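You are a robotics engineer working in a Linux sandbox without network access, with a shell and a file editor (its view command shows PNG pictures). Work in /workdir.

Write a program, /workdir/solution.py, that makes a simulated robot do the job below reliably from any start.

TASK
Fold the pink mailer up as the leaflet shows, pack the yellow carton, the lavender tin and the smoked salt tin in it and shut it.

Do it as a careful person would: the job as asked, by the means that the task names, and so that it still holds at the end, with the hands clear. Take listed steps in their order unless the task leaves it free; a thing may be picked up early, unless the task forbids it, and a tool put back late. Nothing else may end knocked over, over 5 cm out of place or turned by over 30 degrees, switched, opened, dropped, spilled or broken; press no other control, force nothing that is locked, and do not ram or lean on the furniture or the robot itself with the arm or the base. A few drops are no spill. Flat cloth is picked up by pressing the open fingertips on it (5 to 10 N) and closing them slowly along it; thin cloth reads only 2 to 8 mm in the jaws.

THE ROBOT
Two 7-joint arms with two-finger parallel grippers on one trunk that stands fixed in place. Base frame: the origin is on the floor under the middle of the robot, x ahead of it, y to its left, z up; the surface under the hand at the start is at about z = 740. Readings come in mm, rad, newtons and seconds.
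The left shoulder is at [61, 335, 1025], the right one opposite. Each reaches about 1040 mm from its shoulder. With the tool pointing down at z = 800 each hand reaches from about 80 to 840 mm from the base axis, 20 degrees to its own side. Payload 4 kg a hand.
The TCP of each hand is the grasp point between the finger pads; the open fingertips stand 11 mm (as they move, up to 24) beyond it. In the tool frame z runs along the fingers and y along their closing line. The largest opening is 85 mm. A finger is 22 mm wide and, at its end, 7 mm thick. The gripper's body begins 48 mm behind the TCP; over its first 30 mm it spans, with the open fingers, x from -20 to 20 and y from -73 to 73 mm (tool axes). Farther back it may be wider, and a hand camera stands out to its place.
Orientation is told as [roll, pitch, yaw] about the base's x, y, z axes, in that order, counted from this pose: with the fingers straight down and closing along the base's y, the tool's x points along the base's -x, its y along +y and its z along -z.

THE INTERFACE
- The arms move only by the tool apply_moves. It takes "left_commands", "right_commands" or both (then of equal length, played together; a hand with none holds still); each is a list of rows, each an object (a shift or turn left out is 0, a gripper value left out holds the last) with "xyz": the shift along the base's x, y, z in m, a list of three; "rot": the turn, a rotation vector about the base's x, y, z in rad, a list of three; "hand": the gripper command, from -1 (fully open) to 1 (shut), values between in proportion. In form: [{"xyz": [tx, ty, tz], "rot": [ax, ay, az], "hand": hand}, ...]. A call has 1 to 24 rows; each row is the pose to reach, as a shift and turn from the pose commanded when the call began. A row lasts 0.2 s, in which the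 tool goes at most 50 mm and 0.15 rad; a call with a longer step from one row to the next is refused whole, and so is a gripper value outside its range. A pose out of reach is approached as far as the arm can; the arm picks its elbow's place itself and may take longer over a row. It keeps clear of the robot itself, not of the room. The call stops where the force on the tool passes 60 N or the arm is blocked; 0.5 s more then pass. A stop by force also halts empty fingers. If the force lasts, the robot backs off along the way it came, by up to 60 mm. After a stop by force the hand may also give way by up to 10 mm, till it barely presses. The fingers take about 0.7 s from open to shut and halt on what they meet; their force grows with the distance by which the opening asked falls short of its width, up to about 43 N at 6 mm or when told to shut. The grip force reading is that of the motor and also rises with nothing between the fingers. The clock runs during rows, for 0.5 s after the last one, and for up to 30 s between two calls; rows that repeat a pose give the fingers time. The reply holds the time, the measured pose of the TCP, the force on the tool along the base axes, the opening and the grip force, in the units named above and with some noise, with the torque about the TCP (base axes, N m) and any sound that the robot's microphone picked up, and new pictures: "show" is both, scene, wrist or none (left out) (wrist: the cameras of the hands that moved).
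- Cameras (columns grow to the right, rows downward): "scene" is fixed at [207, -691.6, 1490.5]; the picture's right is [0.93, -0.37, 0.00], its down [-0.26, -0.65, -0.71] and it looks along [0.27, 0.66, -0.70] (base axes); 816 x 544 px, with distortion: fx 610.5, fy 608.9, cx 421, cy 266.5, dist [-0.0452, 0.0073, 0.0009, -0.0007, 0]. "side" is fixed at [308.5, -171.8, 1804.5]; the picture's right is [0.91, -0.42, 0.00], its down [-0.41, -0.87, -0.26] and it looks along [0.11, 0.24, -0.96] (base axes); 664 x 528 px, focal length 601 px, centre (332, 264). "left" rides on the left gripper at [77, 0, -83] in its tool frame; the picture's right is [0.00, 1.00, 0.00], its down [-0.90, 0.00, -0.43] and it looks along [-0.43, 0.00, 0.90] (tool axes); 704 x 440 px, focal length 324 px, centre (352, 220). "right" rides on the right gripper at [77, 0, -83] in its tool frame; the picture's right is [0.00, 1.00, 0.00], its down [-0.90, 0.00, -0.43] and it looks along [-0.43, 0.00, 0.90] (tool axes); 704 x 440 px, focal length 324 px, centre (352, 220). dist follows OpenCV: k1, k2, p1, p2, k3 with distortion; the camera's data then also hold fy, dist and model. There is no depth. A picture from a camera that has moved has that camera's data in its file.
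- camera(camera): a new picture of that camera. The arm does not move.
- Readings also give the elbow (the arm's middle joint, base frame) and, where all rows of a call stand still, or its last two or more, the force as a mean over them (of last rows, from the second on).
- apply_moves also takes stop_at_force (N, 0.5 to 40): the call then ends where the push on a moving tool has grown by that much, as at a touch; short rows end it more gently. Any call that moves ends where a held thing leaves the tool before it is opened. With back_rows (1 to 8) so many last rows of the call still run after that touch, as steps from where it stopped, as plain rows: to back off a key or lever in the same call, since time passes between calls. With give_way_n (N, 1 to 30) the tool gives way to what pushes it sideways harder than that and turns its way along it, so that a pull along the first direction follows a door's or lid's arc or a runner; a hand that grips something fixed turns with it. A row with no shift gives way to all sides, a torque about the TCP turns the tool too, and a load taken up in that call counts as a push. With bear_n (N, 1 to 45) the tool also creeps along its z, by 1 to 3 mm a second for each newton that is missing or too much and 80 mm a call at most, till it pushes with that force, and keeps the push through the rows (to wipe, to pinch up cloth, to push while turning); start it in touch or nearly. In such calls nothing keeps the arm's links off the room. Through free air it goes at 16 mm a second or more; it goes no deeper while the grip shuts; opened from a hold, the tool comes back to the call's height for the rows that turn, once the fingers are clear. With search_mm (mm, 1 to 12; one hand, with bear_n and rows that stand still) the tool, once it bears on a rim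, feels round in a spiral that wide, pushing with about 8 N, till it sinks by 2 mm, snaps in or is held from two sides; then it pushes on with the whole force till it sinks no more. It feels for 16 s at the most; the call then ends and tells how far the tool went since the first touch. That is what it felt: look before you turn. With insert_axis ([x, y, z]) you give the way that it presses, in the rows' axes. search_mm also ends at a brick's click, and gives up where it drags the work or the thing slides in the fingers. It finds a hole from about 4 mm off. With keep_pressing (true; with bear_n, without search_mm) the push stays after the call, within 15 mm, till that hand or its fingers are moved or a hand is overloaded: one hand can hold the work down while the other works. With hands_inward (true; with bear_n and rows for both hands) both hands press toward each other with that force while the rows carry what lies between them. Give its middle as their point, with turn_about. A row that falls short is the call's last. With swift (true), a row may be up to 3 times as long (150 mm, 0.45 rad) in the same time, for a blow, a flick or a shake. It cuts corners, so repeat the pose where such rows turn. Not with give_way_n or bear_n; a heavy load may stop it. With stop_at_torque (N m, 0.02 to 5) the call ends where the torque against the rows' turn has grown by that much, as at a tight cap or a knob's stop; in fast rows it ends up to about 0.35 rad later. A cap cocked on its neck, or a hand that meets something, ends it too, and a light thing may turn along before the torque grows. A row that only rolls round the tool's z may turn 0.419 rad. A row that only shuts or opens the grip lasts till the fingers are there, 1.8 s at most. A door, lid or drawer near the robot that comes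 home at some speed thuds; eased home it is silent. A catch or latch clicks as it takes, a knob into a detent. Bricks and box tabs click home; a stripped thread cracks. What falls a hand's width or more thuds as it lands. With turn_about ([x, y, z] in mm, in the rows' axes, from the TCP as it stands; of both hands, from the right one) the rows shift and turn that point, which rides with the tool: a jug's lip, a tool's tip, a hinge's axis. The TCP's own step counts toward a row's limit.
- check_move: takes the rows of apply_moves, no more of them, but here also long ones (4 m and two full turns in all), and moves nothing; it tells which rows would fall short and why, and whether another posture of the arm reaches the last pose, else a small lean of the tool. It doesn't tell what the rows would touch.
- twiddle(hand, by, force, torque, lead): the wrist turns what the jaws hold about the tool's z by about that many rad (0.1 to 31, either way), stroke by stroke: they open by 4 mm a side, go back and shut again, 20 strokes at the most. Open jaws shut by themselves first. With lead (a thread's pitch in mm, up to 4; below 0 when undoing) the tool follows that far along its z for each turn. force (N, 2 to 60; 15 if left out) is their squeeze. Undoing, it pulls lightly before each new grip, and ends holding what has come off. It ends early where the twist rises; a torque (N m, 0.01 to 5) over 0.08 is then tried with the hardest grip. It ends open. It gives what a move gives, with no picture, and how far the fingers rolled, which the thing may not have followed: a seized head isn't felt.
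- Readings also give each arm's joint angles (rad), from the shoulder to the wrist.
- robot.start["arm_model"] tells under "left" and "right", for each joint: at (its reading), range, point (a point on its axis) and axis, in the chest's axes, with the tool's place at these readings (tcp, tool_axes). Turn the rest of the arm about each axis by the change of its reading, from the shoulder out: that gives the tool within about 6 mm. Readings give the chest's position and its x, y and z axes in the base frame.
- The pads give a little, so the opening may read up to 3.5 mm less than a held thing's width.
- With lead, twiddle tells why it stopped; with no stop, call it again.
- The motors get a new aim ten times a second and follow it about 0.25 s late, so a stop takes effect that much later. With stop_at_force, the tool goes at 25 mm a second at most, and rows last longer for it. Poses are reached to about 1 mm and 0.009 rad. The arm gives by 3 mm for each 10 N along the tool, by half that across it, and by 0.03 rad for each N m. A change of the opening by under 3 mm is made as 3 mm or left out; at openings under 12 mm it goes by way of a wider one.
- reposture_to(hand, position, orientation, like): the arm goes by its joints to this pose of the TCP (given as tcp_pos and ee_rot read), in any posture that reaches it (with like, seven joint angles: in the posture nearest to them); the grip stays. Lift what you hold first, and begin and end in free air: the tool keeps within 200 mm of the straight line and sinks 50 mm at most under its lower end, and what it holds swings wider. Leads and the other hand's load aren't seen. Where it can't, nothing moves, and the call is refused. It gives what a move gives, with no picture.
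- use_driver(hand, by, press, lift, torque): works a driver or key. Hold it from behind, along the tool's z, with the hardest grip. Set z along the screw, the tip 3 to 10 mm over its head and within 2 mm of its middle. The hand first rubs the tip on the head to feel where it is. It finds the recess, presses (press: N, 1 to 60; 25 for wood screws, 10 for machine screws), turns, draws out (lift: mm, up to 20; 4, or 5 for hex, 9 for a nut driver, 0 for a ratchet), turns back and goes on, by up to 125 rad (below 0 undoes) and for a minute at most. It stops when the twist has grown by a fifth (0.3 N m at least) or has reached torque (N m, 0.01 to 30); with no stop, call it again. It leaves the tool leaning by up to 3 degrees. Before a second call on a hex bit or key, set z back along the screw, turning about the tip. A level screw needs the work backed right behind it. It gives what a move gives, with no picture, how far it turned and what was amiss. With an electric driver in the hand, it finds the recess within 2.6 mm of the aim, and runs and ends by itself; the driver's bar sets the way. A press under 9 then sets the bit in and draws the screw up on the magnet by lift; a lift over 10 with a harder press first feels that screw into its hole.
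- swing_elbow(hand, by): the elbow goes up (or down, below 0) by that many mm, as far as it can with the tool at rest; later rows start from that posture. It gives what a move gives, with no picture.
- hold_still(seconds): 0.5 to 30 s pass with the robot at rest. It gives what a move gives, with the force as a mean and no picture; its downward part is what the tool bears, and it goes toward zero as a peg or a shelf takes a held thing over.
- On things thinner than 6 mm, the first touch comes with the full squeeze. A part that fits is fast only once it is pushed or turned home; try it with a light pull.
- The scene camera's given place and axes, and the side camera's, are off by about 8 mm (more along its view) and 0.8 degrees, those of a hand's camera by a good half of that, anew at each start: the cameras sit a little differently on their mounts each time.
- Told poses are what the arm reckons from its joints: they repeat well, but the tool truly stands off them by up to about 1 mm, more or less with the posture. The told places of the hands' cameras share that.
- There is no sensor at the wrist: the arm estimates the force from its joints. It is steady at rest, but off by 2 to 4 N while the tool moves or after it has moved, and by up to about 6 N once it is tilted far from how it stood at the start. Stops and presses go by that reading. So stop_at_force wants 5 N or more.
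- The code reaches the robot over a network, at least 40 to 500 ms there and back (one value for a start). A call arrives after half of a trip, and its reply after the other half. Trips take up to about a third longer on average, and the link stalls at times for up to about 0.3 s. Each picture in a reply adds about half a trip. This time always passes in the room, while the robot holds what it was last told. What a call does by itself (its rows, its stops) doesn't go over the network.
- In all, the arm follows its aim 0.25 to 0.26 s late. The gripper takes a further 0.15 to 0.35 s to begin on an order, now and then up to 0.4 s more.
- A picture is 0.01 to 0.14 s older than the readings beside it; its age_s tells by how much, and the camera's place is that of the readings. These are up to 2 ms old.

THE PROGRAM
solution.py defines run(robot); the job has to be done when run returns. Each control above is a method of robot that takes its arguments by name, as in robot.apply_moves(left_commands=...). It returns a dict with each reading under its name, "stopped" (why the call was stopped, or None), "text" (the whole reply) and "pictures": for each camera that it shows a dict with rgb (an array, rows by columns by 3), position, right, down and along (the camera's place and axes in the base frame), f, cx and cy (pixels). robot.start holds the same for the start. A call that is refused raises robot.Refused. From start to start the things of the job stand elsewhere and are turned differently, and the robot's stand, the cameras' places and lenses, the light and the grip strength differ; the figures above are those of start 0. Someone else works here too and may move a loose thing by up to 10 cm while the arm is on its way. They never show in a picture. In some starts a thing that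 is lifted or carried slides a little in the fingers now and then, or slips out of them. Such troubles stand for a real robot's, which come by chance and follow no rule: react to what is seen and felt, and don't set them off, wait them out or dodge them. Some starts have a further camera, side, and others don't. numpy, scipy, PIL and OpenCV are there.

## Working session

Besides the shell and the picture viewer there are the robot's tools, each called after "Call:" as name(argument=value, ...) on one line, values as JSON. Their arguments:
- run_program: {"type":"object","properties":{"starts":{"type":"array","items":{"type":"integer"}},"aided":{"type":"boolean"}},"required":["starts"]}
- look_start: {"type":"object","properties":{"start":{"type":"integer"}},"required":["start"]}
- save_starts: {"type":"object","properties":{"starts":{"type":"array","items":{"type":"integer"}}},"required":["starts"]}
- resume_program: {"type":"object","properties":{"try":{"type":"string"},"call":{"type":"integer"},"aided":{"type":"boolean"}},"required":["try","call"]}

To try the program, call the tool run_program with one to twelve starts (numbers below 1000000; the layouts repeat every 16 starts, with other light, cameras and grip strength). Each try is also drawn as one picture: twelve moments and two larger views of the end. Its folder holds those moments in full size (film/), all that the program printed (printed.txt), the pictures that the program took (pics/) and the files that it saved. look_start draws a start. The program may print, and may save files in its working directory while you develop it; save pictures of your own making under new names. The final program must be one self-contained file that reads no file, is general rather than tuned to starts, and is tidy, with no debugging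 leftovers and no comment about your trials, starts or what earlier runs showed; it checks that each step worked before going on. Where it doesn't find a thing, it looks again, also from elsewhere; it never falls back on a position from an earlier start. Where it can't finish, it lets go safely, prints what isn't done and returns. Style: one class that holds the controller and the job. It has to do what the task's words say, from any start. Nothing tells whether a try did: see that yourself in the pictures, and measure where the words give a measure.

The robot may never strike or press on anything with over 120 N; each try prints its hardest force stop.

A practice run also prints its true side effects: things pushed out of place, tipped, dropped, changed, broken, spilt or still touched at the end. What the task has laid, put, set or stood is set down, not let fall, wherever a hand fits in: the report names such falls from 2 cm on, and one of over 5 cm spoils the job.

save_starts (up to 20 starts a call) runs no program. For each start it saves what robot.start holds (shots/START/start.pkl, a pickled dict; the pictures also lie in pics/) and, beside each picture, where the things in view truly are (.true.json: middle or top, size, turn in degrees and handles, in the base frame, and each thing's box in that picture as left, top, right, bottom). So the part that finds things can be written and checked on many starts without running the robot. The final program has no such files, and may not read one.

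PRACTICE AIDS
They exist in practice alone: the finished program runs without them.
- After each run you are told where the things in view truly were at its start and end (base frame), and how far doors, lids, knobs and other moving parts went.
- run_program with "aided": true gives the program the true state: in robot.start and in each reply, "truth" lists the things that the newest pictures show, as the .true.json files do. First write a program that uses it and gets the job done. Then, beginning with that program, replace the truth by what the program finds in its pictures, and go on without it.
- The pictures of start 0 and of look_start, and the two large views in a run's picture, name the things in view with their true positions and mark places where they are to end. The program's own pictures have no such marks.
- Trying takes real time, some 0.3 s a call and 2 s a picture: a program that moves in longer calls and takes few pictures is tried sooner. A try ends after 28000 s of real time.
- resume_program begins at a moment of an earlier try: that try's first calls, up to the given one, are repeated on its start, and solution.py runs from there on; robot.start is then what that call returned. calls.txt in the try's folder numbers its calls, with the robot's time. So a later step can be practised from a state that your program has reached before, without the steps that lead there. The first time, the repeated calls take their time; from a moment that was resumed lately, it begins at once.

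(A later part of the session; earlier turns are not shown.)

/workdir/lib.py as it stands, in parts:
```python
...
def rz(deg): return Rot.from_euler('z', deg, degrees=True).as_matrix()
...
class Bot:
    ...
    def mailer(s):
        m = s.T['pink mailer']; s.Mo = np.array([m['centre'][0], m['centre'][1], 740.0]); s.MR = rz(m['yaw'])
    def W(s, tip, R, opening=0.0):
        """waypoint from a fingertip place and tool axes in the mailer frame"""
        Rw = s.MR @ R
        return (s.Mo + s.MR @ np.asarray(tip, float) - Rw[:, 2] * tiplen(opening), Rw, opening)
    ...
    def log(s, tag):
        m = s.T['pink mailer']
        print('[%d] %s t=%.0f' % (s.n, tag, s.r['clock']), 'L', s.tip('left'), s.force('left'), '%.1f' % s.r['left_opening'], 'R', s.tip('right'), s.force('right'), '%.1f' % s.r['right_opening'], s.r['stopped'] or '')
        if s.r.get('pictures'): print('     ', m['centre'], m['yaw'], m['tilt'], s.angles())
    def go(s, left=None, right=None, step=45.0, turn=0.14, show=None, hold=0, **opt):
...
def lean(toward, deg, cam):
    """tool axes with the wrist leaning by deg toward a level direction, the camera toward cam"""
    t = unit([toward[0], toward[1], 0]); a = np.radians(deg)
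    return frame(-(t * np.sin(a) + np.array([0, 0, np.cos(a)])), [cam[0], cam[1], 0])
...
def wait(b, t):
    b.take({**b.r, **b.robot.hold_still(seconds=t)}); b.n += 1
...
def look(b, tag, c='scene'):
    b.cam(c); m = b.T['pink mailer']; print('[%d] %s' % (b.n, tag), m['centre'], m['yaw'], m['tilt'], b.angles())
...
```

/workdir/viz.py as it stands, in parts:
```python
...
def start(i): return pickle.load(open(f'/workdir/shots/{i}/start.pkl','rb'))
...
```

```bash
cd /workdir; cat lib.py; echo ------; cat stages.py; echo ------; cat e.py
```

```text
import numpy as np, cv2, pickle
from scipy.spatial.transform import Rotation as Rot
np.set_printoptions(precision=1, suppress=True, linewidth=200)
R0 = np.diag([-1.0, 1.0, -1.0])
def unit(v):
    v = np.asarray(v, float); return v / np.linalg.norm(v)
def rz(deg): return Rot.from_euler('z', deg, degrees=True).as_matrix()
def rx(deg): return Rot.from_euler('x', deg, degrees=True).as_matrix()
def ry(deg): return Rot.from_euler('y', deg, degrees=True).as_matrix()
def frame(z, xh):
    z = unit(z); x = unit(np.asarray(xh, float) - z * np.dot(xh, z))
    return np.column_stack([x, np.cross(z, x), z])
def tiplen(opening):
    return 10.6 - 44.0 + np.sqrt(57.5**2 - (37.0 - (85.4 - opening) / 2) ** 2)
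def gcmd(opening): return float(np.clip(1 - 2 * opening / 85.0, -1, 1))
class Bot:
    def __init__(s, robot):
        s.robot = robot; s.r = robot.start; s.cmd = {}; s.T = {}; s.n = 0
        s.open = {h: (0.0 if s.r[h + '_opening'] < 4 else min(85.0, s.r[h + '_opening'])) for h in ('left', 'right')}
        s.take(s.r)
        for h in ('left', 'right'): s.sync(h)
    def take(s, r):
        s.r = r
        tr = r.get('truth')
        if tr:
            if isinstance(tr, dict): tr = tr.get('things', tr)
            s.seen = set()
            for t in tr: s.T[t['name']] = t; s.seen.add(t['name'])
    def meas(s, h):
        return np.array(s.r[h + '_tcp_pos'], float), Rot.from_euler('xyz', s.r[h + '_ee_rot']).as_matrix() @ R0
    def sync(s, h): s.cmd[h] = s.meas(h)
    def mailer(s):
        m = s.T['pink mailer']; s.Mo = np.array([m['centre'][0], m['centre'][1], 740.0]); s.MR = rz(m['yaw'])
    def W(s, tip, R, opening=0.0):
        """waypoint from a fingertip place and tool axes in the mailer frame"""
        Rw = s.MR @ R
        return (s.Mo + s.MR @ np.asarray(tip, float) - Rw[:, 2] * tiplen(opening), Rw, opening)
    def tip(s, h):
        p, R = s.meas(h); return s.MR.T @ (p + R[:, 2] * tiplen(s.r[h + '_opening']) - s.Mo)
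    def force(s, h): return s.MR.T @ np.array(s.r[h + '_contact_force'])
    def angles(s):
        return ' '.join('%s=%.0f' % (''.join(w[0] for w in n.split()[2:]) if n != 'pink mailer lid' else 'lid', t['now']) for n, t in sorted(s.T.items()) if 'now' in t and n in s.seen and 'mailer' in n)
    def log(s, tag):
        m = s.T['pink mailer']
        print('[%d] %s t=%.0f' % (s.n, tag, s.r['clock']), 'L', s.tip('left'), s.force('left'), '%.1f' % s.r['left_opening'], 'R', s.tip('right'), s.force('right'), '%.1f' % s.r['right_opening'], s.r['stopped'] or '')
        if s.r.get('pictures'): print('     ', m['centre'], m['yaw'], m['tilt'], s.angles())
    def go(s, left=None, right=None, step=45.0, turn=0.14, show=None, hold=0, **opt):
        ways = {h: (w if isinstance(w, list) else [w]) for h, w in (('left', left), ('right', right)) if w is not None}
        n = max(len(w) for w in ways.values())
        rows = {h: [] for h in ways}; cur = {h: s.cmd[h] + (s.open[h],) for h in ways}
        for k in range(n):
            m = 1; nxt = {}
            for h, w in ways.items():
                nxt[h] = w[min(k, len(w) - 1)]
                m = max(m, int(np.ceil(np.linalg.norm(nxt[h][0] - cur[h][0]) / step)), int(np.ceil(Rot.from_matrix(nxt[h][1] @ cur[h][1].T).magnitude() / turn)))
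            for h in ways:
                rv = Rot.from_matrix(nxt[h][1] @ cur[h][1].T).as_rotvec()
                for j in range(1, m + 1):
                    f = j / m
                    rows[h].append((cur[h][0] + f * (nxt[h][0] - cur[h][0]), Rot.from_rotvec(rv * f).as_matrix() @ cur[h][1], cur[h][2] + f * (nxt[h][2] - cur[h][2])))
                cur[h] = nxt[h]
        for h in ways: rows[h] += [rows[h][-1]] * hold
        total = len(next(iter(rows.values())))
        for a in range(0, total, 24):
            args = dict(opt)
            for h in ways:
                p0, Rc = s.cmd[h]
                args[h + '_commands'] = [dict(xyz=((p - p0) / 1000).tolist(), rot=Rot.from_matrix(R @ Rc.T).as_rotvec().tolist(), hand=gcmd(o)) for p, R, o in rows[h][a:a + 24]]
            if show and a + 24 >= total: args['show'] = show
            s.take(s.robot.apply_moves(**args)); s.n += 1
            for h in ways:
                e = rows[h][a:a + 24][-1]; s.cmd[h] = e[:2]; s.open[h] = e[2]
            extra = [l for l in s.r['text'].split('\n') if not l.startswith(('clock', 'left_', 'right_', 'chest', 'left joints', 'right joints', 'stops so far'))]
            if extra and any(x.strip() for x in extra): print('   >>', ' | '.join(x for x in extra if x.strip())[:300])
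            if s.r['stopped']:
                for h in ways: s.sync(h)
                break
        return s.r
    def cam(s, c):
        r = s.robot.camera(camera=c); s.n += 1
        s.take({**s.r, **r}); return r['pictures'][c]

def corner(R, d, opening=0.0):
    """offset from the tips' middle to the tip corner that reaches farthest along d"""
    d = np.asarray(d, float)
    sx = R[:, 0] @ d; sy = R[:, 1] @ d
    return R[:, 0] * 11.0 * (np.sign(sx) if abs(sx) > 1e-3 else 0) + R[:, 1] * (opening / 2 + 4.0) * (np.sign(sy) if abs(sy) > 1e-3 else 0)
def lean(toward, deg, cam):
    """tool axes with the wrist leaning by deg toward a level direction, the camera toward cam"""
    t = unit([toward[0], toward[1], 0]); a = np.radians(deg)
    return frame(-(t * np.sin(a) + np.array([0, 0, np.cos(a)])), [cam[0], cam[1], 0])
def ang(b, name):
    t = b.T.get('pink mailer ' + name)
    return ('%.1f' % t['now']) if t and 'pink mailer ' + name in b.seen else '?'
def swing(P, H, axis, deg):
    H = np.asarray(H, float)
    return H + Rot.from_rotvec(unit(axis) * np.radians(deg)).apply(np.asarray(P, float) - H)
def wait(b, t):
    b.take({**b.r, **b.robot.hold_still(seconds=t)}); b.n += 1
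def joints(b):
    print('     q', np.round(b.r['left_joint angles'], 2).tolist(), np.round(b.r['right_joint angles'], 2).tolist())
def look(b, tag, c='scene'):
    b.cam(c); m = b.T['pink mailer']; print('[%d] %s' % (b.n, tag), m['centre'], m['yaw'], m['tilt'], b.angles())
def side_point(sx, alpha, kink, a, out=1.5):
    d = lambda deg: np.array([np.cos(np.radians(deg)), np.sin(np.radians(deg))])
    p = np.array([88, 1.5]) + 61 * d(alpha) + 6.5 * d(alpha + kink / 2) + a * d(alpha + kink) + out * d(alpha + kink - 90)
    return np.array([sx * p[0], 0, p[1]])
------
def press(b, h, xy, R, depth, **other):
    c = corner(R, [0, 0, -1])
    b.go(**{h: b.W([xy[0], xy[1], -depth] - c, R)}, **other, step=20, hold=1)
def above(b, xy, R, z): return b.W([xy[0], xy[1], z] - corner(R, [0, 0, -1]), R)
def front_wall(b):
    RL = lean([-1, 0], 30, [0, -1]); RR = lean([1, 0], 0, [0, -1]); cr = RR[:, 0] * -11
    X = 45
    b.go(left=above(b, (-20, 33), RL, 40), right=b.W([X, -124, 60] - cr, RR))
    press(b, 'left', (-20, 33), RL, 17, right=b.W([X, -124, -1] - cr, RR)); b.log('down')
    def arc(a, r, dz=0): return b.W(np.array([X, -54 - r * np.cos(np.radians(a)), dz + r * np.sin(np.radians(a))]) - cr, RR)
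    b.go(left=above(b, (-20, 28), RL, -17), right=arc(0, 47, -1), step=6, hold=1); b.log('in')
    b.go(right=[arc(a, 47) for a in range(5, 46, 5)] + [arc(45, 75), arc(0, 70, 1), arc(0, 58, 1)], step=15)
    pts = ((49, 1), (44, 10), (39, 20), (32, 28), (20, 34), (0, 36), (-20, 36), (-32, 34), (-38, 28), (-42, 22), (-43, 16))
    b.go(right=[b.W(np.array([X, -54 - y, z]) - cr, RR) for y, z in pts], step=10, hold=1, show='wrist'); b.log('over')
    b.go(right=[b.W(np.array([X, -54 - y, z]) - cr, RR) for y, z in ((-36, 32), (-20, 40), (0, 45), (18, 48), (25, 90))], step=14, show='wrist'); b.log('free')
def carry_and_back(b, goal):
    RL = lean([-1, 0], 30, [0, -1]); RP = lean([1, 0], 0, [-1, 0])
    b.go(left=[above(b, (-20, 33), RL, 40), b.W([-120, 30, 160], RL)], right=b.W([30, -58, 100], RP, 40))
    b.go(right=[b.W([30, -57, 24], RP, 40), b.W([30, -55, 24], RP, 0)], step=30, hold=3); b.log('pinch')
    b.Mo = np.array([goal[0], goal[1], 740.0]); b.MR = rz(-90)
    RH = lean([-1, 0.35], 31, [0, 1])
    b.go(right=b.W([30, -55, 25], RP, 0), left=b.W([-120, 80, 120], lean([-1, 0], 30, [1, 0])), step=30)
    b.go(left=above(b, (-45, 95), RH, 50))
    press(b, 'left', (-45, 95), RH, 14); b.log('down')
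    def lift(a): return b.W(swing([30, -54, 1.5], [0, 54, 1.5], [1, 0, 0], -a) + [0, 0, 23.0], RP, 0)
    b.go(right=[lift(a) for a in range(7, 85, 7)], show='scene'); b.log('lift'); joints(b)
    b.go(right=[lift(a) for a in (75, 65, 55, 45)])
    b.go(left=[above(b, (-60, 100), RH, 40), above(b, (-220, 120), RH, 130)], step=40)
    b.go(right=[lift(a) for a in (35, 25, 15, 8, 3)]); b.log('flat')
    b.go(right=b.W([30, -56, 28], RP, 40), hold=2)
    b.go(right=b.W([30, -58, 100], RP, 40), show='both'); b.log('let go')
def sweep(b):
    RH = lean([1, 0], 40, [0, -1]); RS = lean([1, 0], 0, [0, 1]); cs = np.array([0, -11.0, 0])
    def lid(a, r=199, out=0):
        t = np.radians(a)
        p = np.array([10, 54 + 218 * np.cos(t) + out, 1.5 + 218 * np.sin(t) - 20]) if a <= 90 else np.array([10, 54 + r * np.cos(t) + 1.5 * np.sin(t), 1.5 + r * np.sin(t) - 1.5 * np.cos(t)])
        return b.W(p - cs, RS)
    b.go(left=b.W([-120, 260, 170], RS), right=above(b, (145, 0), RH, 100))
    b.go(left=lid(26, out=12), right=above(b, (145, 0), RH, 30))
    press(b, 'right', (145, 0), RH, 14); b.log('down')
    b.go(left=[lid(a) for a in range(28, 91, 7)] + [lid(98), lid(106, 190), lid(113, 165), lid(119, 135), lid(124, 105), lid(128, 80), lid(131, 55)], show='scene'); b.log('131')
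    b.go(left=[lid(a, 52) for a in (138, 145, 152, 158)], hold=1, show='scene'); b.log('158'); joints(b)
    b.go(left=[lid(a, r) for a, r in ((145, 55), (133, 60), (127, 90), (121, 125), (114, 165), (106, 190), (98, 199), (90, 199), (84, 199), (78, 199))] + [b.W([10, 130, 260], RS)], show='scene'); b.log('free')
def ears(b, h, sx):
    RE = lean([sx, 0], 50, [0, -1])
    for sy in (-1, 1):
        def at(a, r=33, z=18): return b.W([sx * (84.5 + r * np.cos(np.radians(a))), sy * (56 - r * np.sin(np.radians(a))), z], RE)
        if sy == 1:
            b.go(**{h: [b.W([sx * 160, 20, 30], RE), b.W([sx * 160, 82, 20], RE), b.W([sx * 118, 82, 18], RE)]})
        b.go(**{h: [at(a) for a in range(-30, 136, 15)]}, hold=1, show='wrist'); b.log('ear over')
        b.go(**{h: [at(a) for a in (115, 95, 75, 55)] + [at(50, 55, 25)]}, show='wrist'); b.log('ear free')
def all_ears(b):
    RL = lean([-1, 0], 15, [0, -1]); RE = lean([1, 0], 50, [0, -1])
    b.go(left=[b.W([-60, 0, 260], lean([-1, 0], 10, [1, 0])), b.W([-10, 0, 200], RL)], right=[b.W([160, 0, 100], RE), b.W([160, -85, 100], RE)])
    b.go(left=above(b, (-10, 0), RL, 40), right=b.W([118, -82, 60], RE))
    press(b, 'left', (-10, 0), RL, 10, right=b.W([118, -82, 18], RE)); b.log('down')
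    ears(b, 'right', 1)
    RR = lean([1, 0], 15, [0, -1]); RE = lean([-1, 0], 50, [0, -1]); R1 = lean([1, 0], 50, [0, -1])
    b.go(left=[above(b, (-20, 0), RL, 90), b.W([-130, -85, 110], RE), b.W([-118, -82, 60], RE)], right=[b.W([130, 0, 90], R1), b.W([40, 0, 110], RR), above(b, (10, 0), RR, 50)])
    press(b, 'right', (10, 0), RR, 10, left=b.W([-118, -82, 18], RE)); b.log('down'); joints(b)
    ears(b, 'left', -1)
def restore(b, h, sx):
    RE = lean([sx, 0], 50, [0, -1]); P = lambda x, y, z: b.W([sx * x, y, z], RE)
    b.go(**{h: [P(160, 20, 60), P(160, 105, 70), P(105, 105, 100)]})
    b.go(**{h: [P(105, 62, 100), P(105, 90, 100)]}, step=12, show='wrist'); b.log('back pushed')
    b.go(**{h: [P(170, 90, 100), P(160, -92, 60), P(60, -92, 40)]})
    b.go(**{h: [P(60, -64, 40), P(60, -80, 40)]}, step=8, show='wrist'); b.log('front pushed')
def side_lift(b, h, sx):
    RR = lean([1, 0], 0, [-sx, 0]); cr = np.array([-11.0 * sx, 0, 0])
    b.go(**{h: b.W([sx * 225, 0, 60] - cr, RR)})
    b.go(**{h: b.W([sx * 225, 0, -1] - cr, RR)}, step=20, hold=1); b.log('down'); joints(b)
    def arc(a, pre): return b.W(swing([sx * (213 - pre), 0, -1], [sx * 88, 0, 1.5], [0, -sx, 0], a) - cr, RR)
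    b.go(**{h: arc(0, 4.5)}, step=6, hold=1); b.log('in')
    b.go(**{h: [arc(a, 4.5) for a in range(4, 61, 4)] + [arc(60, -20)]}, show='wrist'); b.log('free')
def pusher(b, sx, p, lam, op=55, off=6):
    R = lean([sx, 0], lam, [0, -1]); inward = R[:, 1] * -np.sign(R[0, 1]) * sx
    return b.W(p - inward * (op / 2 + off), R, op)
def side_roll(b, h, sx):
    push = lambda p, *a: pusher(b, sx, p, *a)
    b.go(**{h: [push(np.array([sx * 225, 0, 110]), 20), push(np.array([sx * 218, 0, 27]), 20)]})
    b.go(**{h: [push(np.array([sx * 200, 0, 29]), 21)] + [push(side_point(sx, a, 20, 44), min(35, 10 + a)) for a in range(12, 91, 6)]}, show='wrist'); b.log('90')
    b.go(**{h: [push(side_point(sx, 90, k, 44), 35 - (k - 22) * 0.2) for k in (30, 40, 50, 60, 70, 80, 90)]}, show='wrist'); b.log('k90'); joints(b)
def side_lock(b, h, sx, o):
    def roll(k, a, lam):
        p = side_point(sx, 90, k, a); op = (91 - sx * p[0]) / np.cos(np.radians(lam))
        return pusher(b, sx, p, lam, op, 0)
    RL = lean([-sx, 0], 15, [0, -1])
    b.go(**{h: [roll(100, 42, 17), roll(110, 41, 13), roll(120, 40, 9)]}, hold=1, show='wrist'); b.log('k120')
    b.go(**{o: [above(b, (-sx * 25, 0), RL, 80), above(b, (-sx * 120, 0), RL, 150)]})
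    b.go(**{h: [roll(k, 39, max(0, (140 - k) * .4)) for k in (126, 132, 138, 144, 150)]}, hold=1, show='wrist'); b.log('k150')
    b.go(**{h: [roll(k, 40, 0) for k in (155, 160, 165, 170)]}, hold=1, show='wrist'); b.log('k170')
    RV = lean([1, 0], 0, [0, -1])
    b.go(**{h: [b.W([sx * 85, 0, 22], RV, 0)]}, hold=4, show='wrist'); b.log('shut')
    b.go(**{h: b.W([sx * 85, 0, 22], RV, 30)}, hold=3, show='wrist'); b.log('open')
------
def run(robot):
    b = Bot(robot); b.mailer()
    front_wall(b); carry_and_back(b, (365, 230)); b.mailer(); sweep(b); b.mailer(); all_ears(b); restore(b, 'left', -1)
```

```bash
cd /workdir; cat runs/020_start15/calls.txt | head -12; python3 - <<'E'
import re
s=open('lib.py').read()
s=s.replace("""            extra = [l for l""","""            s.save()
            extra = [l for l""")
s=s.replace("""    def cam(s, c):""","""    def save(s):
        s.hist[round(s.r['clock'], 2)] = dict(cmd=dict(s.cmd), open=dict(s.open), Mo=getattr(s, 'Mo', None), MR=getattr(s, 'MR', None), n=s.n, T=dict(s.T))
        pickle.dump(s.hist, open('hist.pkl', 'wb'))
    def resume(s, name, n):
        hist = pickle.load(open('/workdir/runs/%s/hist.pkl' % name, 'rb'))
        e = [v for k, v in sorted(hist.items()) if v['n'] <= n][-1]
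        s.cmd, s.open, s.Mo, s.MR, s.n = dict(e['cmd']), dict(e['open']), e['Mo'], e['MR'], n
        s.T = {**e['T'], **s.T}; s.hist = {k: v for k, v in hist.items() if v['n'] <= n}
    def cam(s, c):""")
s=s.replace("s.T = {}; s.n = 0","s.T = {}; s.n = 0; s.hist = {}; s.seen = set()")
open('lib.py','w').write(s)
E
python3 -c "
import json,glob
t=json.load(open(glob.glob('shots/15/pics/*scene.true.json')[0]))
t=t.get('things',t) if isinstance(t,dict) else t
print([x for x in t if x['name']=='pink mailer'])"
cat > e.py <<'E'
def run(robot):
    b = Bot(robot); b.n = 5
    print(pickle.load(open('/workdir/shots/15/start.pkl', 'rb'))['clock'])
    b.Mo = np.array([440., 183, 740]); b.MR = rz(-78)
    RR = lean([1, 0], 0, [0, -1]); cr = RR[:, 0] * -11; X = 45
    P = lambda y, z: b.W(np.array([X, -54 - y, z]) - cr, RR)
    b.cmd['right'] = P(-43, 16)[:2]; b.open['right'] = 0
    b.mailer()
    def release(step):
        b.go(right=[P(y, z) for y, z in ((-38, 26), (-32, 34), (-20, 40), (0, 45), (10, 46), (22, 48))], step=step, show='wrist'); b.log('free')
    def over(pts):
        b.go(right=[P(y, z) for y, z in ((0, 40), (-20, 38), (-32, 32)) + pts], step=14, hold=1, show='wrist'); b.log('over')
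    wait(b, 4); look(b, 'held', 'right'); release(7)
    over(((-42, 22), (-46, 8))); release(7)
    over(((-42, 22), (-46, 8), (-47, 0))); release(7)
    over(((-42, 22), (-46, 8), (-47, -6))); wait(b, 4); look(b, 'held', 'right'); release(7)
    wait(b, 4); look(b, 'later', 'right')
E
cat lib.py stages.py e.py > solution.py
```

```text
1 2.7 s apply_moves
2 5.2 s apply_moves
3 6.9 s apply_moves
4 11.1 s apply_moves
5 16.1 s apply_moves
6 19.4 s apply_moves
7 24.2 s apply_moves
8 26.3 s apply_moves
9 29.0 s apply_moves
10 32.2 s apply_moves
11 33.9 s apply_moves
12 37.1 s apply_moves
[{'name': 'pink mailer', 'centre': [440.0, 183.0, 741.0], 'size': [176.0, 108.0, 3.0], 'yaw': -78.0, 'tilt': 0, 'foot_top_z': [740.0, 743.0], 'box': [402, 291, 484, 381]}]
```

Call:
resume_program(try="020_start15", call=5, aided=true)

```text
start 15: the program ran to its end; ended at 56 s after 13 calls; force stops 0; side effects: gift box is still touched; picture: runs/021_start15/film.png
truly, at the start (base frame, mm): pink mailer middle [440.0, 183.0, 741.0], turned -78.0 degrees; yellow carton middle [488.0, -304.0, 755.0], turned 7.0 degrees; pink mailer inside top [444.0, 184.0, 743.0], turned -78.0 degrees; lavender tin middle [468.0, -146.0, 756.0], turned 7.0 degrees; smoked salt tin middle [478.0, -225.0, 756.0], turned 7.0 degrees; pink mailer right back ear middle [544.0, 94.0, 741.0], turned to 0.0 degrees (shut 90.0, open 0.0); pink mailer back wall middle [523.0, 201.0, 741.0], turned to -0.0 degrees (shut 90.0, open 0.0); pink mailer right outer wall middle [465.0, 67.0, 741.0], turned to -0.0 degrees (shut 90.0, open 0.0); pink mailer right lid wing middle [625.0, 121.0, 741.0], turned to 0.0 degrees (shut 90.0, open 0.0); orange prep tray middle [478.0,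 -227.0, 745.0], turned 7.0 degrees; pink mailer lid middle [604.0, 218.0, 741.0], turned to -0.0 degrees (shut 90.0, open 0.0); pink mailer right wall top middle [472.0, 34.0, 741.0], turned to 0.0 degrees (shut 90.0, open 0.0); pink mailer right inner wall middle [479.0, 1.0, 741.0], turned to 0.0 degrees (shut 90.0, open 0.0); pink mailer right front ear middle [381.0, 60.0, 741.0], turned to -0.0 degrees (shut 90.0, open 0.0); pink mailer left back ear middle [499.0, 307.0, 741.0], turned to 0.0 degrees (shut 90.0, open 0.0); pink mailer front wall middle [358.0, 166.0, 741.0], turned to 0.0 degrees (shut 90.0, open 0.0)
truly, at the end (base frame, mm): pink mailer middle [444.0, 183.0, 741.0], turned -76.0 degrees; yellow carton middle [488.0, -304.0, 755.0], turned 7.0 degrees; pink mailer inside top [448.0, 184.0, 743.0], turned -76.0 degrees; lavender tin middle [468.0, -146.0, 756.0], turned 7.0 degrees; smoked salt tin middle [478.0, -225.0, 756.0], turned 7.0 degrees; pink mailer back wall middle [527.0, 204.0, 742.0], turned to 0.2 degrees (shut 90.0, open 0.0); pink mailer right front ear middle [403.0, 69.0, 772.0], turned to -44.9 degrees (shut 90.0, open 0.0); pink mailer front wall middle [395.0, 171.0, 771.0], turned to 96.9 degrees (shut 90.0, open 0.0); pink mailer left back ear middle [499.0, 309.0, 742.0], turned to 0.1 degrees (shut 90.0, open 0.0); pink mailer left outer wall middle [416.0, 299.0, 742.0], turned to 0.1 degrees (shut 90.0, open 0.0); pink mailer left front ear middle [355.0, 266.0, 772.0], turned to -44.9 degrees (shut 90.0, open 0.0); pink mailer left wall top middle [408.0, 332.0, 742.0], turned to -0.0 degrees (shut 90.0, open 0.0); pink mailer right outer wall middle [473.0, 68.0, 742.0], turned to 0.1 degrees (shut 90.0, open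 0.0); pink mailer lid middle [607.0, 223.0, 742.0], turned to -0.2 degrees (shut 90.0, open 0.0); pink mailer right back ear middle [551.0, 98.0, 742.0], turned to 0.0 degrees (shut 90.0, open 0.0); pink mailer right wall top middle [481.0, 35.0, 742.0], turned to -0.0 degrees (shut 90.0, open 0.0)
truly, parts that move: pink mailer right back ear turns from 90 (shut) to 0 (open) degrees: 0 at the start, 0 to 0 on the way, 0 at the end; pink mailer back wall turns from 90 (shut) to 0 (open) degrees: -0 at the start, -0 to 0.2 on the way, 0.2 at the end; pink mailer right outer wall turns from 90 (shut) to 0 (open) degrees: -0 at the start, -0 to 0.3 on the way, 0.1 at the end; pink mailer right lid wing turns from 90 (shut) to 0 (open) degrees: 0 at the start, 0 to 0 on the way, 0 at the end; pink mailer lid turns from 90 (shut) to 0 (open) degrees: -0 at the start, -0.2 to -0 on the way, -0.2 at the end; pink mailer right wall top turns from 90 (shut) to 0 (open) degrees: 0 at the start, 0 to 0 on the way, -0 at the end; pink mailer right inner wall turns from 90 (shut) to 0 (open) degrees: 0 at the start, 0 to 0 on the way, 0 at the end; pink mailer right front ear turns from 90 (shut) to 0 (open) degrees: -0 at the start, -78.8 to -0 on the way, -44.9 at the end
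0.0
[7] held [444.0, 183.0, 741.0] -76.0 0 bw=0 fw=153 lbe=0 lfe=-50 low=0 lwt=-0 lid=-0 rbe=0 rfe=-50 row=0 rwt=-0
[8] free t=25 L [-15.5  32.7   3.2] [-2.9  3.7 41.5] 0.0 R [ 45.5 -86.4  48.4] [ 0.5 -0.  -0.4] 0.0 
      [444.0, 183.0, 741.0] -76.0 0 bw=0 fw=88 lbe=0 lfe=-23 low=0 lwt=-0 lid=-0 rbe=0 rfe=-23 row=0 rwt=-0
[9] over t=28 L [-15.5  32.7   3.2] [-2.8  4.1 40.7] 0.0 R [ 45.4 -22.4  17.5] [  5.4 -13.   16.8] 0.0 
      [444.0, 183.0, 741.0] -76.0 0 bw=0 fw=161 lbe=0 lfe=-77 low=0 lwt=-0 lid=-0 rbe=0 rfe=-77 row=0 rwt=-0
[10] free t=31 L [-15.4  32.7   3.2] [-3.   3.7 41.5] 0.0 R [ 45.6 -86.6  48.5] [-0.9  1.  -1.2] 0.0 
      [444.0, 183.0, 741.0] -76.0 0 bw=0 fw=91 lbe=0 lfe=-37 low=0 lwt=-0 lid=-0 rbe=0 rfe=-37 row=0 rwt=-0
[11] over t=34 L [-15.5  32.6   3.2] [-2.6  4.4 39.9] 0.0 R [ 44.6 -22.   16.2] [  8.5 -17.9  30. ] 0.0 
      [444.0, 183.0, 741.0] -76.0 0 bw=0 fw=162 lbe=0 lfe=-79 low=0 lwt=-0 lid=-0 rbe=0 rfe=-79 row=0 rwt=-0
[12] free t=38 L [-15.4  32.7   3.2] [-2.9  3.7 41.3] 0.0 R [ 44.9 -87.3  48.4] [-0.5  1.  -0.1] 0.0 
      [444.0, 183.0, 741.0] -76.0 0 bw=0 fw=94 lbe=0 lfe=-41 llw=-0 low=0 lwt=-0 lid=-0 rbe=0 rfe=-41 row=0
[13] over t=41 L [-15.5  32.7   3.2] [-2.8  4.6 39.9] 0.0 R [ 45.2 -21.5  16.2] [ 10.6 -19.3  38.5] 0.0 
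      [444.0, 183.0, 741.0] -76.0 0 bw=0 fw=162 lbe=0 lfe=-79 low=0 lwt=-0 lid=-0 rbe=0 rfe=-79 row=0 rwt=-0
[15] held [444.0, 183.0, 741.0] -76.0 0 bw=0 fw=162 lbe=0 lfe=-79 low=0 lwt=-0 lid=-0 rbe=0 rfe=-79 row=0 rwt=-0
[16] free t=50 L [-15.6  33.    3.2] [-2.8  4.1 41.2] 0.0 R [ 45.4 -86.6  48.6] [ 0.  -0.7 -2. ] 0.0 
      [444.0, 183.0, 741.0] -76.0 0 bw=0 fw=97 lbe=0 lfe=-45 low=0 lwt=-0 lid=-0 rbe=0 rfe=-45 row=0 rwt=-0
[18] later [444.0, 183.0, 741.0] -76.0 0 bw=0 fw=97 lbe=0 lfe=-45 low=0 lwt=-0 lid=-0 rbe=0 rfe=-45 row=0 rwt=-0
```

```bash
cd /workdir
cat runs/016_start15/printed.txt | cut -c1-220; sed -n '/^def run/,$p' runs/016_start15/solution.py
```

```text
[3] down t=69 L [ 18.3 278.8  63.9] [ 0.6 -0.3 -0.3] 0.0 R [134.5  -0.6   4.7] [ 5.6 -5.5 31. ] 0.0 
     q [0.17, 0.87, -0.05, 1.23, 0.05, 1.04, -0.23] [0.35, 0.88, -0.35, 2.13, 0.99, -0.4, 1.61]
[4] 60 t=72 L [ 18.7 174.2 170.3] [ 1.  -0.2 -0.5] 0.0 R [134.3  -0.6   4.7] [ 5.4 -5.4 31.3] 0.0 
      [364.0, 232.0, 742.0] -90.0 0 bw=57 fw=74 llw=1 lid=5 rbe=0 rfe=-0 riw=0 rlw=0 row=-0 rwt=2 tf=1
[5] 126 t=75 L [ 18.7 -51.4 162.6] [-0.4  1.1 -0.2] 0.0 R [134.2  -0.5   4.7] [ 5.2 -5.2 31. ] 0.0 
      [364.0, 232.0, 742.0] -90.0 0 bw=120 fw=74 llw=1 lid=8 rbe=0 rfe=-0 riw=0 rlw=0 row=-0 rwt=2 tf=2
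     q [0.3, 0.1, -0.15, 2.19, 0.02, 0.85, -0.45] [0.35, 0.88, -0.35, 2.12, 1.0, -0.4, 1.61]
[6] 141 t=77 L [ 18.9 -89.9 126.3] [ 0.2  0.1 -0.3] 0.0 R [134.2  -0.5   4.7] [ 5.2 -5.2 31. ] 0.0 
      [364.0, 232.0, 742.0] -90.0 0 bw=135 fw=74 llw=1 lid=10 rbe=-0 rfe=-0 riw=0 rlw=0 row=-0 rwt=2 tf=2
     q [0.34, 0.11, -0.17, 2.35, 0.03, 0.68, -0.53] [0.35, 0.88, -0.35, 2.12, 0.99, -0.4, 1.61]
[8] free t=82 L [ 18.5 129.8 260.1] [-0.4 -0.7 -1.3] 0.0 R [134.   -0.4   4.6] [ 5.1 -5.  31.2] 0.0 
      [364.0, 232.0, 741.0] -90.0 0 bw=73 fw=74 llw=1 lid=1 rbe=-1 rfe=-0 riw=0 rlw=0 row=-0 rwt=2 tf=2
[11] down t=93 L [-6.9  0.8  2.5] [-0.7 -4.  40.4] 0.0 R [115.6 -89.2  19.5] [ 1.2 -1.4 -1.1] 0.0 
     q [-0.43, 0.71, -0.61, 2.32, 0.57, 0.23, 2.53] [0.58, 0.85, -0.25, 2.34, 0.64, -0.68, 1.81]
[12] ear 60 t=95 L [-6.9  0.9  2.5] [-0.7 -3.6 40.4] 0.0 R [101.4 -31.2  19.3] [ 0.6 -2.3 -2.1] 0.0 
      [364.0, 229.0, 741.0] -90.0 0 bw=72 fw=86 lbe=-0 lfe=0 low=0 lid=1 rbe=-1 rfe=73 riw=-0 row=0 rwt=1
[13] ear 140 t=98 L [-6.9  0.9  2.5] [-0.7 -3.4 40.6] 0.0 R [ 59.3 -38.6  20.2] [ 0.7  0.5 -2.2] 0.0 
      [364.0, 229.0, 741.0] -90.0 0 bw=72 fw=65 lbe=-0 lfe=0 low=0 lid=1 rbe=-1 rfe=160 riw=-0 row=0 rwt=1
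[15] ear free t=103 L [-6.9  1.   2.5] [-0.7 -3.5 40.5] 0.0 R [115.7 -14.4  29.9] [-0.5 -1.6 -2.5] 0.0 
      [364.0, 229.0, 741.0] -90.0 0 bw=72 fw=64 lbe=-0 lfe=0 low=0 lid=1 rbe=-1 rfe=90 riw=-0 row=0 rwt=1
[17] ear 60 t=108 L [-6.9  1.   2.5] [-0.9 -3.5 40.5] 0.0 R [100.7  29.4  19.4] [ 2.1 -1.2 -2. ] 0.0 
      [364.0, 229.0, 741.0] -90.0 0 bw=82 fw=64 lbe=-0 low=0 lid=1 rbe=75 rfe=90 riw=-0 rlw=8 row=0 rwt=1
[18] ear 140 t=111 L [-6.9  1.1  2.5] [-0.9 -3.3 40.5] 0.0 R [60.3 37.3 20.1] [ 5.2 -3.6 -2.4] 0.0 
      [364.0, 229.0, 741.0] -90.0 0 bw=62 fw=64 lbe=-0 lfe=0 low=0 rbe=153 rfe=90 riw=-0 rlw=19 row=0 rwt=1
[20] ear free t=116 L [-6.9  1.2  2.5] [-0.9 -3.2 40.2] 0.0 R [115.2  13.6  29.9] [ 0.3 -1.  -3.1] 0.0 
      [364.0, 229.0, 741.0] -90.0 0 bw=62 fw=64 lbe=-0 lfe=0 low=0 rbe=87 rfe=90 riw=-0 rlw=10 row=0 rwt=1
def run(robot):
    b = Bot(robot); b.mailer()
    RH = lean([1, 0], 40, [0, -1]); ch = corner(RH, [0, 0, -1])
    RS = lean([1, 0], 0, [0, 1]); cs = np.array([0, -11.0, 0])
    def lid(a, out=0):
        r = np.radians(a)
        p = np.array([20, 54 + 218 * np.cos(r) + out, 1.5 + 218 * np.sin(r) - 20]) if a <= 90 else np.array([20, 54 + 199 * np.cos(r) + out, 1.5 + 199 * np.sin(r)])
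        return b.W(p - cs, RS)
    b.go(left=b.W([-120, 270, 170], RS), right=b.W([140, 0, 100] - ch, RH))
    b.go(left=lid(22, 12), right=b.W([140, 0, 30] - ch, RH))
    b.go(right=b.W([140, 0, -14] - ch, RH), step=20, hold=1); b.log('down'); joints(b)
    b.go(left=[lid(a) for a in range(24, 61, 4)], show='scene'); b.log('60')
    b.go(left=[lid(a) for a in range(66, 127, 6)], show='scene'); b.log('126'); joints(b)
    b.go(left=[lid(a) for a in (132, 137, 141)], show='scene'); b.log('141'); joints(b)
    wait(b, 2.5)
    b.go(left=[lid(a) for a in range(130, 69, -10)] + [b.W([20, 130, 260], RS)], show='scene'); b.log('free')
    # right ears
    RL = lean([-1, 0], 15, [0, -1]); cl = corner(RL, [0, 0, -1])
    RE = lean([1, 0], 45, [0, -1])
    b.go(left=[b.W([-60, 0, 260], lean([-1, 0], 10, [1, 0])), b.W([-10, 0, 200], RL)], right=[b.W([160, 0, 100], RE), b.W([160, -90, 100], RE)])
    b.go(left=b.W([-10, 0, 40] - cl, RL), right=b.W([115, -88, 60], RE))
    b.go(left=b.W([-10, 0, -12] - cl, RL), right=b.W([115, -88, 20], RE), step=20, hold=1); b.log('down'); joints(b)
    ears(b, 'right', 1)
def ears(b, h, sx):
    RE = lean([sx, 0], 45, [0, -1])
    for sy in (-1, 1):
        def at(a, r=33, z=20): return b.W([sx * (84.5 + r * np.cos(np.radians(a))), sy * (59 - r * np.sin(np.radians(a))), z], RE)
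        if sy == 1:
            b.go(**{h: [b.W([sx * 150, 0, 70], RE), b.W([sx * 160, 90, 30], RE), b.W([sx * 115, 88, 20], RE)]})
        b.go(**{h: [at(a) for a in range(-30, 61, 10)]}, show='scene'); b.log('ear 60')
        b.go(**{h: [at(a) for a in range(70, 141, 10)]}, show='scene'); b.log('ear 140')
        wait(b, 2.0)
        b.go(**{h: [at(a) for a in (120, 100, 80, 60)] + [at(55, 55, 30)]}, show='scene'); b.log('ear free')
```

```bash
cd /workdir; cat runs/015_start15/printed.txt | cut -c1-220; cat viz.py; python3 - <<'E'
import pickle
s=pickle.load(open('/workdir/shots/15/start.pkl','rb'))
print(s.keys()); print(s['arm_model'])
E
```

```text
[3] down t=46 L [-42.1  84.3   4.2] [-3.2 -5.9 33.5] 0.0 R [ 30.  -55.7  31.5] [-0.6 -1.7 -0.8] 2.9 
     q [-0.44, 0.87, -0.31, 1.82, -0.33, 0.79, 0.52] [0.91, 0.96, -0.45, 1.27, 0.44, 1.02, 0.14]
[4] lift 25 t=48 L [-42.   84.7   4.2] [-2.9 -5.5 33.8] 0.0 R [ 30.9 -43.9  75.3] [ 0.3 -5.3 -3.4] 3.2 
     q [-0.44, 0.87, -0.31, 1.82, -0.33, 0.79, 0.52] [0.82, 0.96, -0.53, 1.13, 0.35, 1.19, 0.28]
[5] lift 50 t=49 L [-42.1  85.1   4.4] [-2.5 -5.  33.5] 0.0 R [ 31.4 -14.1 113.7] [ 3.4 -5.8  3. ] 3.2 
     q [-0.44, 0.87, -0.31, 1.82, -0.33, 0.79, 0.52] [0.76, 1.03, -0.58, 0.88, 0.28, 1.44, 0.41]
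[6] lift 75 t=51 L [-42.1  85.7   4.3] [-2.7 -4.2 33.9] 0.0 R [ 31.3  31.5 138.5] [ 3.5 -5.1  6.8] 3.2 
      [402.0, 229.0, 792.0] -89.0 70 bw=70 fw=41 lbe=0 lfe=0 liw=0 llw=1 low=2 lwt=0 lid=0 rfe=-0 row=0
     q [-0.44, 0.87, -0.31, 1.82, -0.33, 0.79, 0.52] [0.76, 1.18, -0.58, 0.45, 0.24, 1.76, 0.55]
[7] back t=53 L [-42.2  85.5   4.3] [-2.4 -4.  33.3] 0.0 R [ 31.4 -28.5  97.9] [ 2.2 -2.8  2.7] 2.9 
[9] flat t=57 L [-217.5  108.8  133.6] [ 0.7  1.6 -1.6] 0.0 R [ 28.6 -53.4  39.4] [ 3.3 -1.  14.4] 2.9 
      [367.0, 232.0, 742.0] -90.0 0 bw=27 fw=90 lbe=0 lfe=0 llw=1 low=1 rbe=0 rfe=-0 riw=0 row=1 rwt=0
[11] let go t=60 L [-217.6  108.9  133.6] [ 0.8  1.1 -1.2] 0.0 R [ 29.6 -59.5  99.4] [-0.5 -0.6 -1.3] 44.8 
      [367.0, 232.0, 744.0] -90.0 3 bw=27 fw=75 lbe=0 lfe=0 liw=0 llw=1 low=1 rbe=0 rfe=-0 row=1 rwt=0
import json,glob,pickle,numpy as np,cv2
def project(p,P):
    d=np.asarray(P,float)-np.asarray(p['position'])
    z=d@np.asarray(p['along']); x=d@np.asarray(p['right'])/z; y=d@np.asarray(p['down'])/z
    if 'dist' in p:
        k1,k2,p1,p2,k3=p['dist']; r2=x*x+y*y; s=1+k1*r2+k2*r2*r2+k3*r2**3
        x,y=x*s+2*p1*x*y+p2*(r2+2*x*x), y*s+p1*(r2+2*y*y)+2*p2*x*y
    u=p['cx']+p['f']*x; v=p['cy']+p.get('fy',p['f'])*y
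    u=np.where(z>1,u,-1e4)
    return np.stack([u,v],-1)
def topview(p,x0=100,x1=1100,y0=-600,y1=800,res=2.5,z=741):
    xs=np.arange(x1,x0,-res); ys=np.arange(y1,y0,-res)
    X,Y=np.meshgrid(xs,ys,indexing='ij')
    uv=project(p,np.stack([X,Y,np.full_like(X,z)],-1)).astype(np.float32)
    return cv2.remap(p['rgb'],uv[...,0],uv[...,1],cv2.INTER_LINEAR)
def truth(i):
    T={}
    for f in glob.glob(f'/workdir/shots/{i}/pics/*.true.json'):
        for t in json.load(open(f))['things']: T[t['name']]=t
    return T
def start(i): return pickle.load(open(f'/workdir/shots/{i}/start.pkl','rb'))
def loadpic(path):
    p=json.load(open(path+'.json')); p['rgb']=cv2.imread(path+'.png')[...,::-1].copy(); return p
def mview(p,Mo,yaw,x0=-230,x1=230,y0=-130,y1=290,res=0.3,z=743):
    xs=np.arange(x0,x1,res); ys=np.arange(y1,y0,-res)
    X,Y=np.meshgrid(xs,ys); a=np.radians(yaw)
    P=np.stack([Mo[0]+np.cos(a)*X-np.sin(a)*Y,Mo[1]+np.sin(a)*X+np.cos(a)*Y,np.full_like(X,z)],-1)
    uv=project(p,P).astype(np.float32)
    im=cv2.remap(p['rgb'],uv[...,0],uv[...,1],cv2.INTER_CUBIC)
    return im
def grid(im,x0,y1,res,step=20):
    im=im.copy(); H,W=im.shape[:2]
    for x in range(-400,400,step):
        u=int(round((x-x0)/res))
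        if 0<=u<W:
            cv2.putText(im,str(x),(u+2,12),0,.4,(255,255,0))
            for y in range(-400,400,step):
                v=int(round((y1-y)/res))
                if 0<=v<H: cv2.drawMarker(im,(u,v),(0,0,255),cv2.MARKER_CROSS,5)
    for y in range(-400,400,step):
        v=int(round((y1-y)/res))
        if 0<=v<H: cv2.putText(im,str(y),(2,v-2),0,.4,(255,255,0))
    return im
dict_keys(['stopped', 'text', 'clock', 'left_tcp_pos', 'left_ee_rot', 'left_contact_force', 'left_torque', 'left_opening', 'left_grip_force', 'left_joint angles', 'left_elbow', 'right_tcp_pos', 'right_ee_rot', 'right_contact_force', 'right_torque', 'right_opening', 'right_grip_force', 'right_joint angles', 'right_elbow', 'chest position', 'chest axes', 'pictures', 'arm_model'])
{'left': {'at': [-0.03124, 0.59202, -0.73915, 1.3165, 0.39375, 1.37864, 2.4459], 'range': [[-3.05433, 3.05433], [-2.19911, 2.19911], [-3.05433, 3.05433], [0.03491, 2.53073], [-3.05433, 3.05433], [-2.04204, 2.04204], [-3.05433, 3.05433]], 'point': [[60.0, 330.0, -128.4], [59.8, 335.4, 0.0], [177.0, 345.4, 174.6], [290.9, 344.2, 351.5], [444.6, 208.4, 314.3], [524.4, 141.6, 294.1], [524.5, 141.5, 126.6]], 'axis': [[0.0, 0.0, -1.0], [-0.0312, 0.9995, 0.0], [0.5578, 0.0174, 0.8298], [0.5357, 0.7561, -0.3759], [0.7539, -0.6288, -0.1904], [0.6406, 0.7679, 0.0008], [0.001, 0.0002, -1.0]], 'slides': [False, False, False, False, False, False, False], 'tcp': [524.6, 141.6, -15.4], 'tool_axes': [[-1.0, -0.0003, -0.001], [-0.0003, 1.0, 0.0002], [0.001, 0.0002, -1.0]]}, 'right': {'at': [-0.51889, 0.57945, -1.20306, 1.49924, 0.54053, 1.43431, 2.44137], 'range': [[-3.05433, 3.05433], [-2.19911, 2.19911], [-3.05433, 3.05433], [0.03491, 2.53073], [-3.05433, 3.05433], [-2.04204, 2.04204], [-3.05433, 3.05433]], 'point': [[60.0, -330.0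, -128.4], [57.3, -334.7, 0.0], [154.2, -397.3, 176.0], [251.1, -450.0, 355.3], [405.5, -312.1, 330.2], [485.4, -244.2, 315.7], [485.1, -243.9, 148.2]], 'axis': [[0.0, 0.0, 1.0], [0.4959, 0.8684, 0.0], [-0.4755, 0.2715, -0.8368], [-0.4998, 0.6994, 0.511], [-0.7561, -0.6401, 0.1364], [-0.6459, 0.7634, 0.0014], [0.0013, -0.0008, 1.0]], 'slides': [False, False, False, False, False, False, False], 'tcp': [484.9, -243.8, 6.2], 'tool_axes': [[-1.0, -0.002, 0.0013], [-0.002, 1.0, 0.0008], [-0.0013, 0.0008, -1.0]]}}
```

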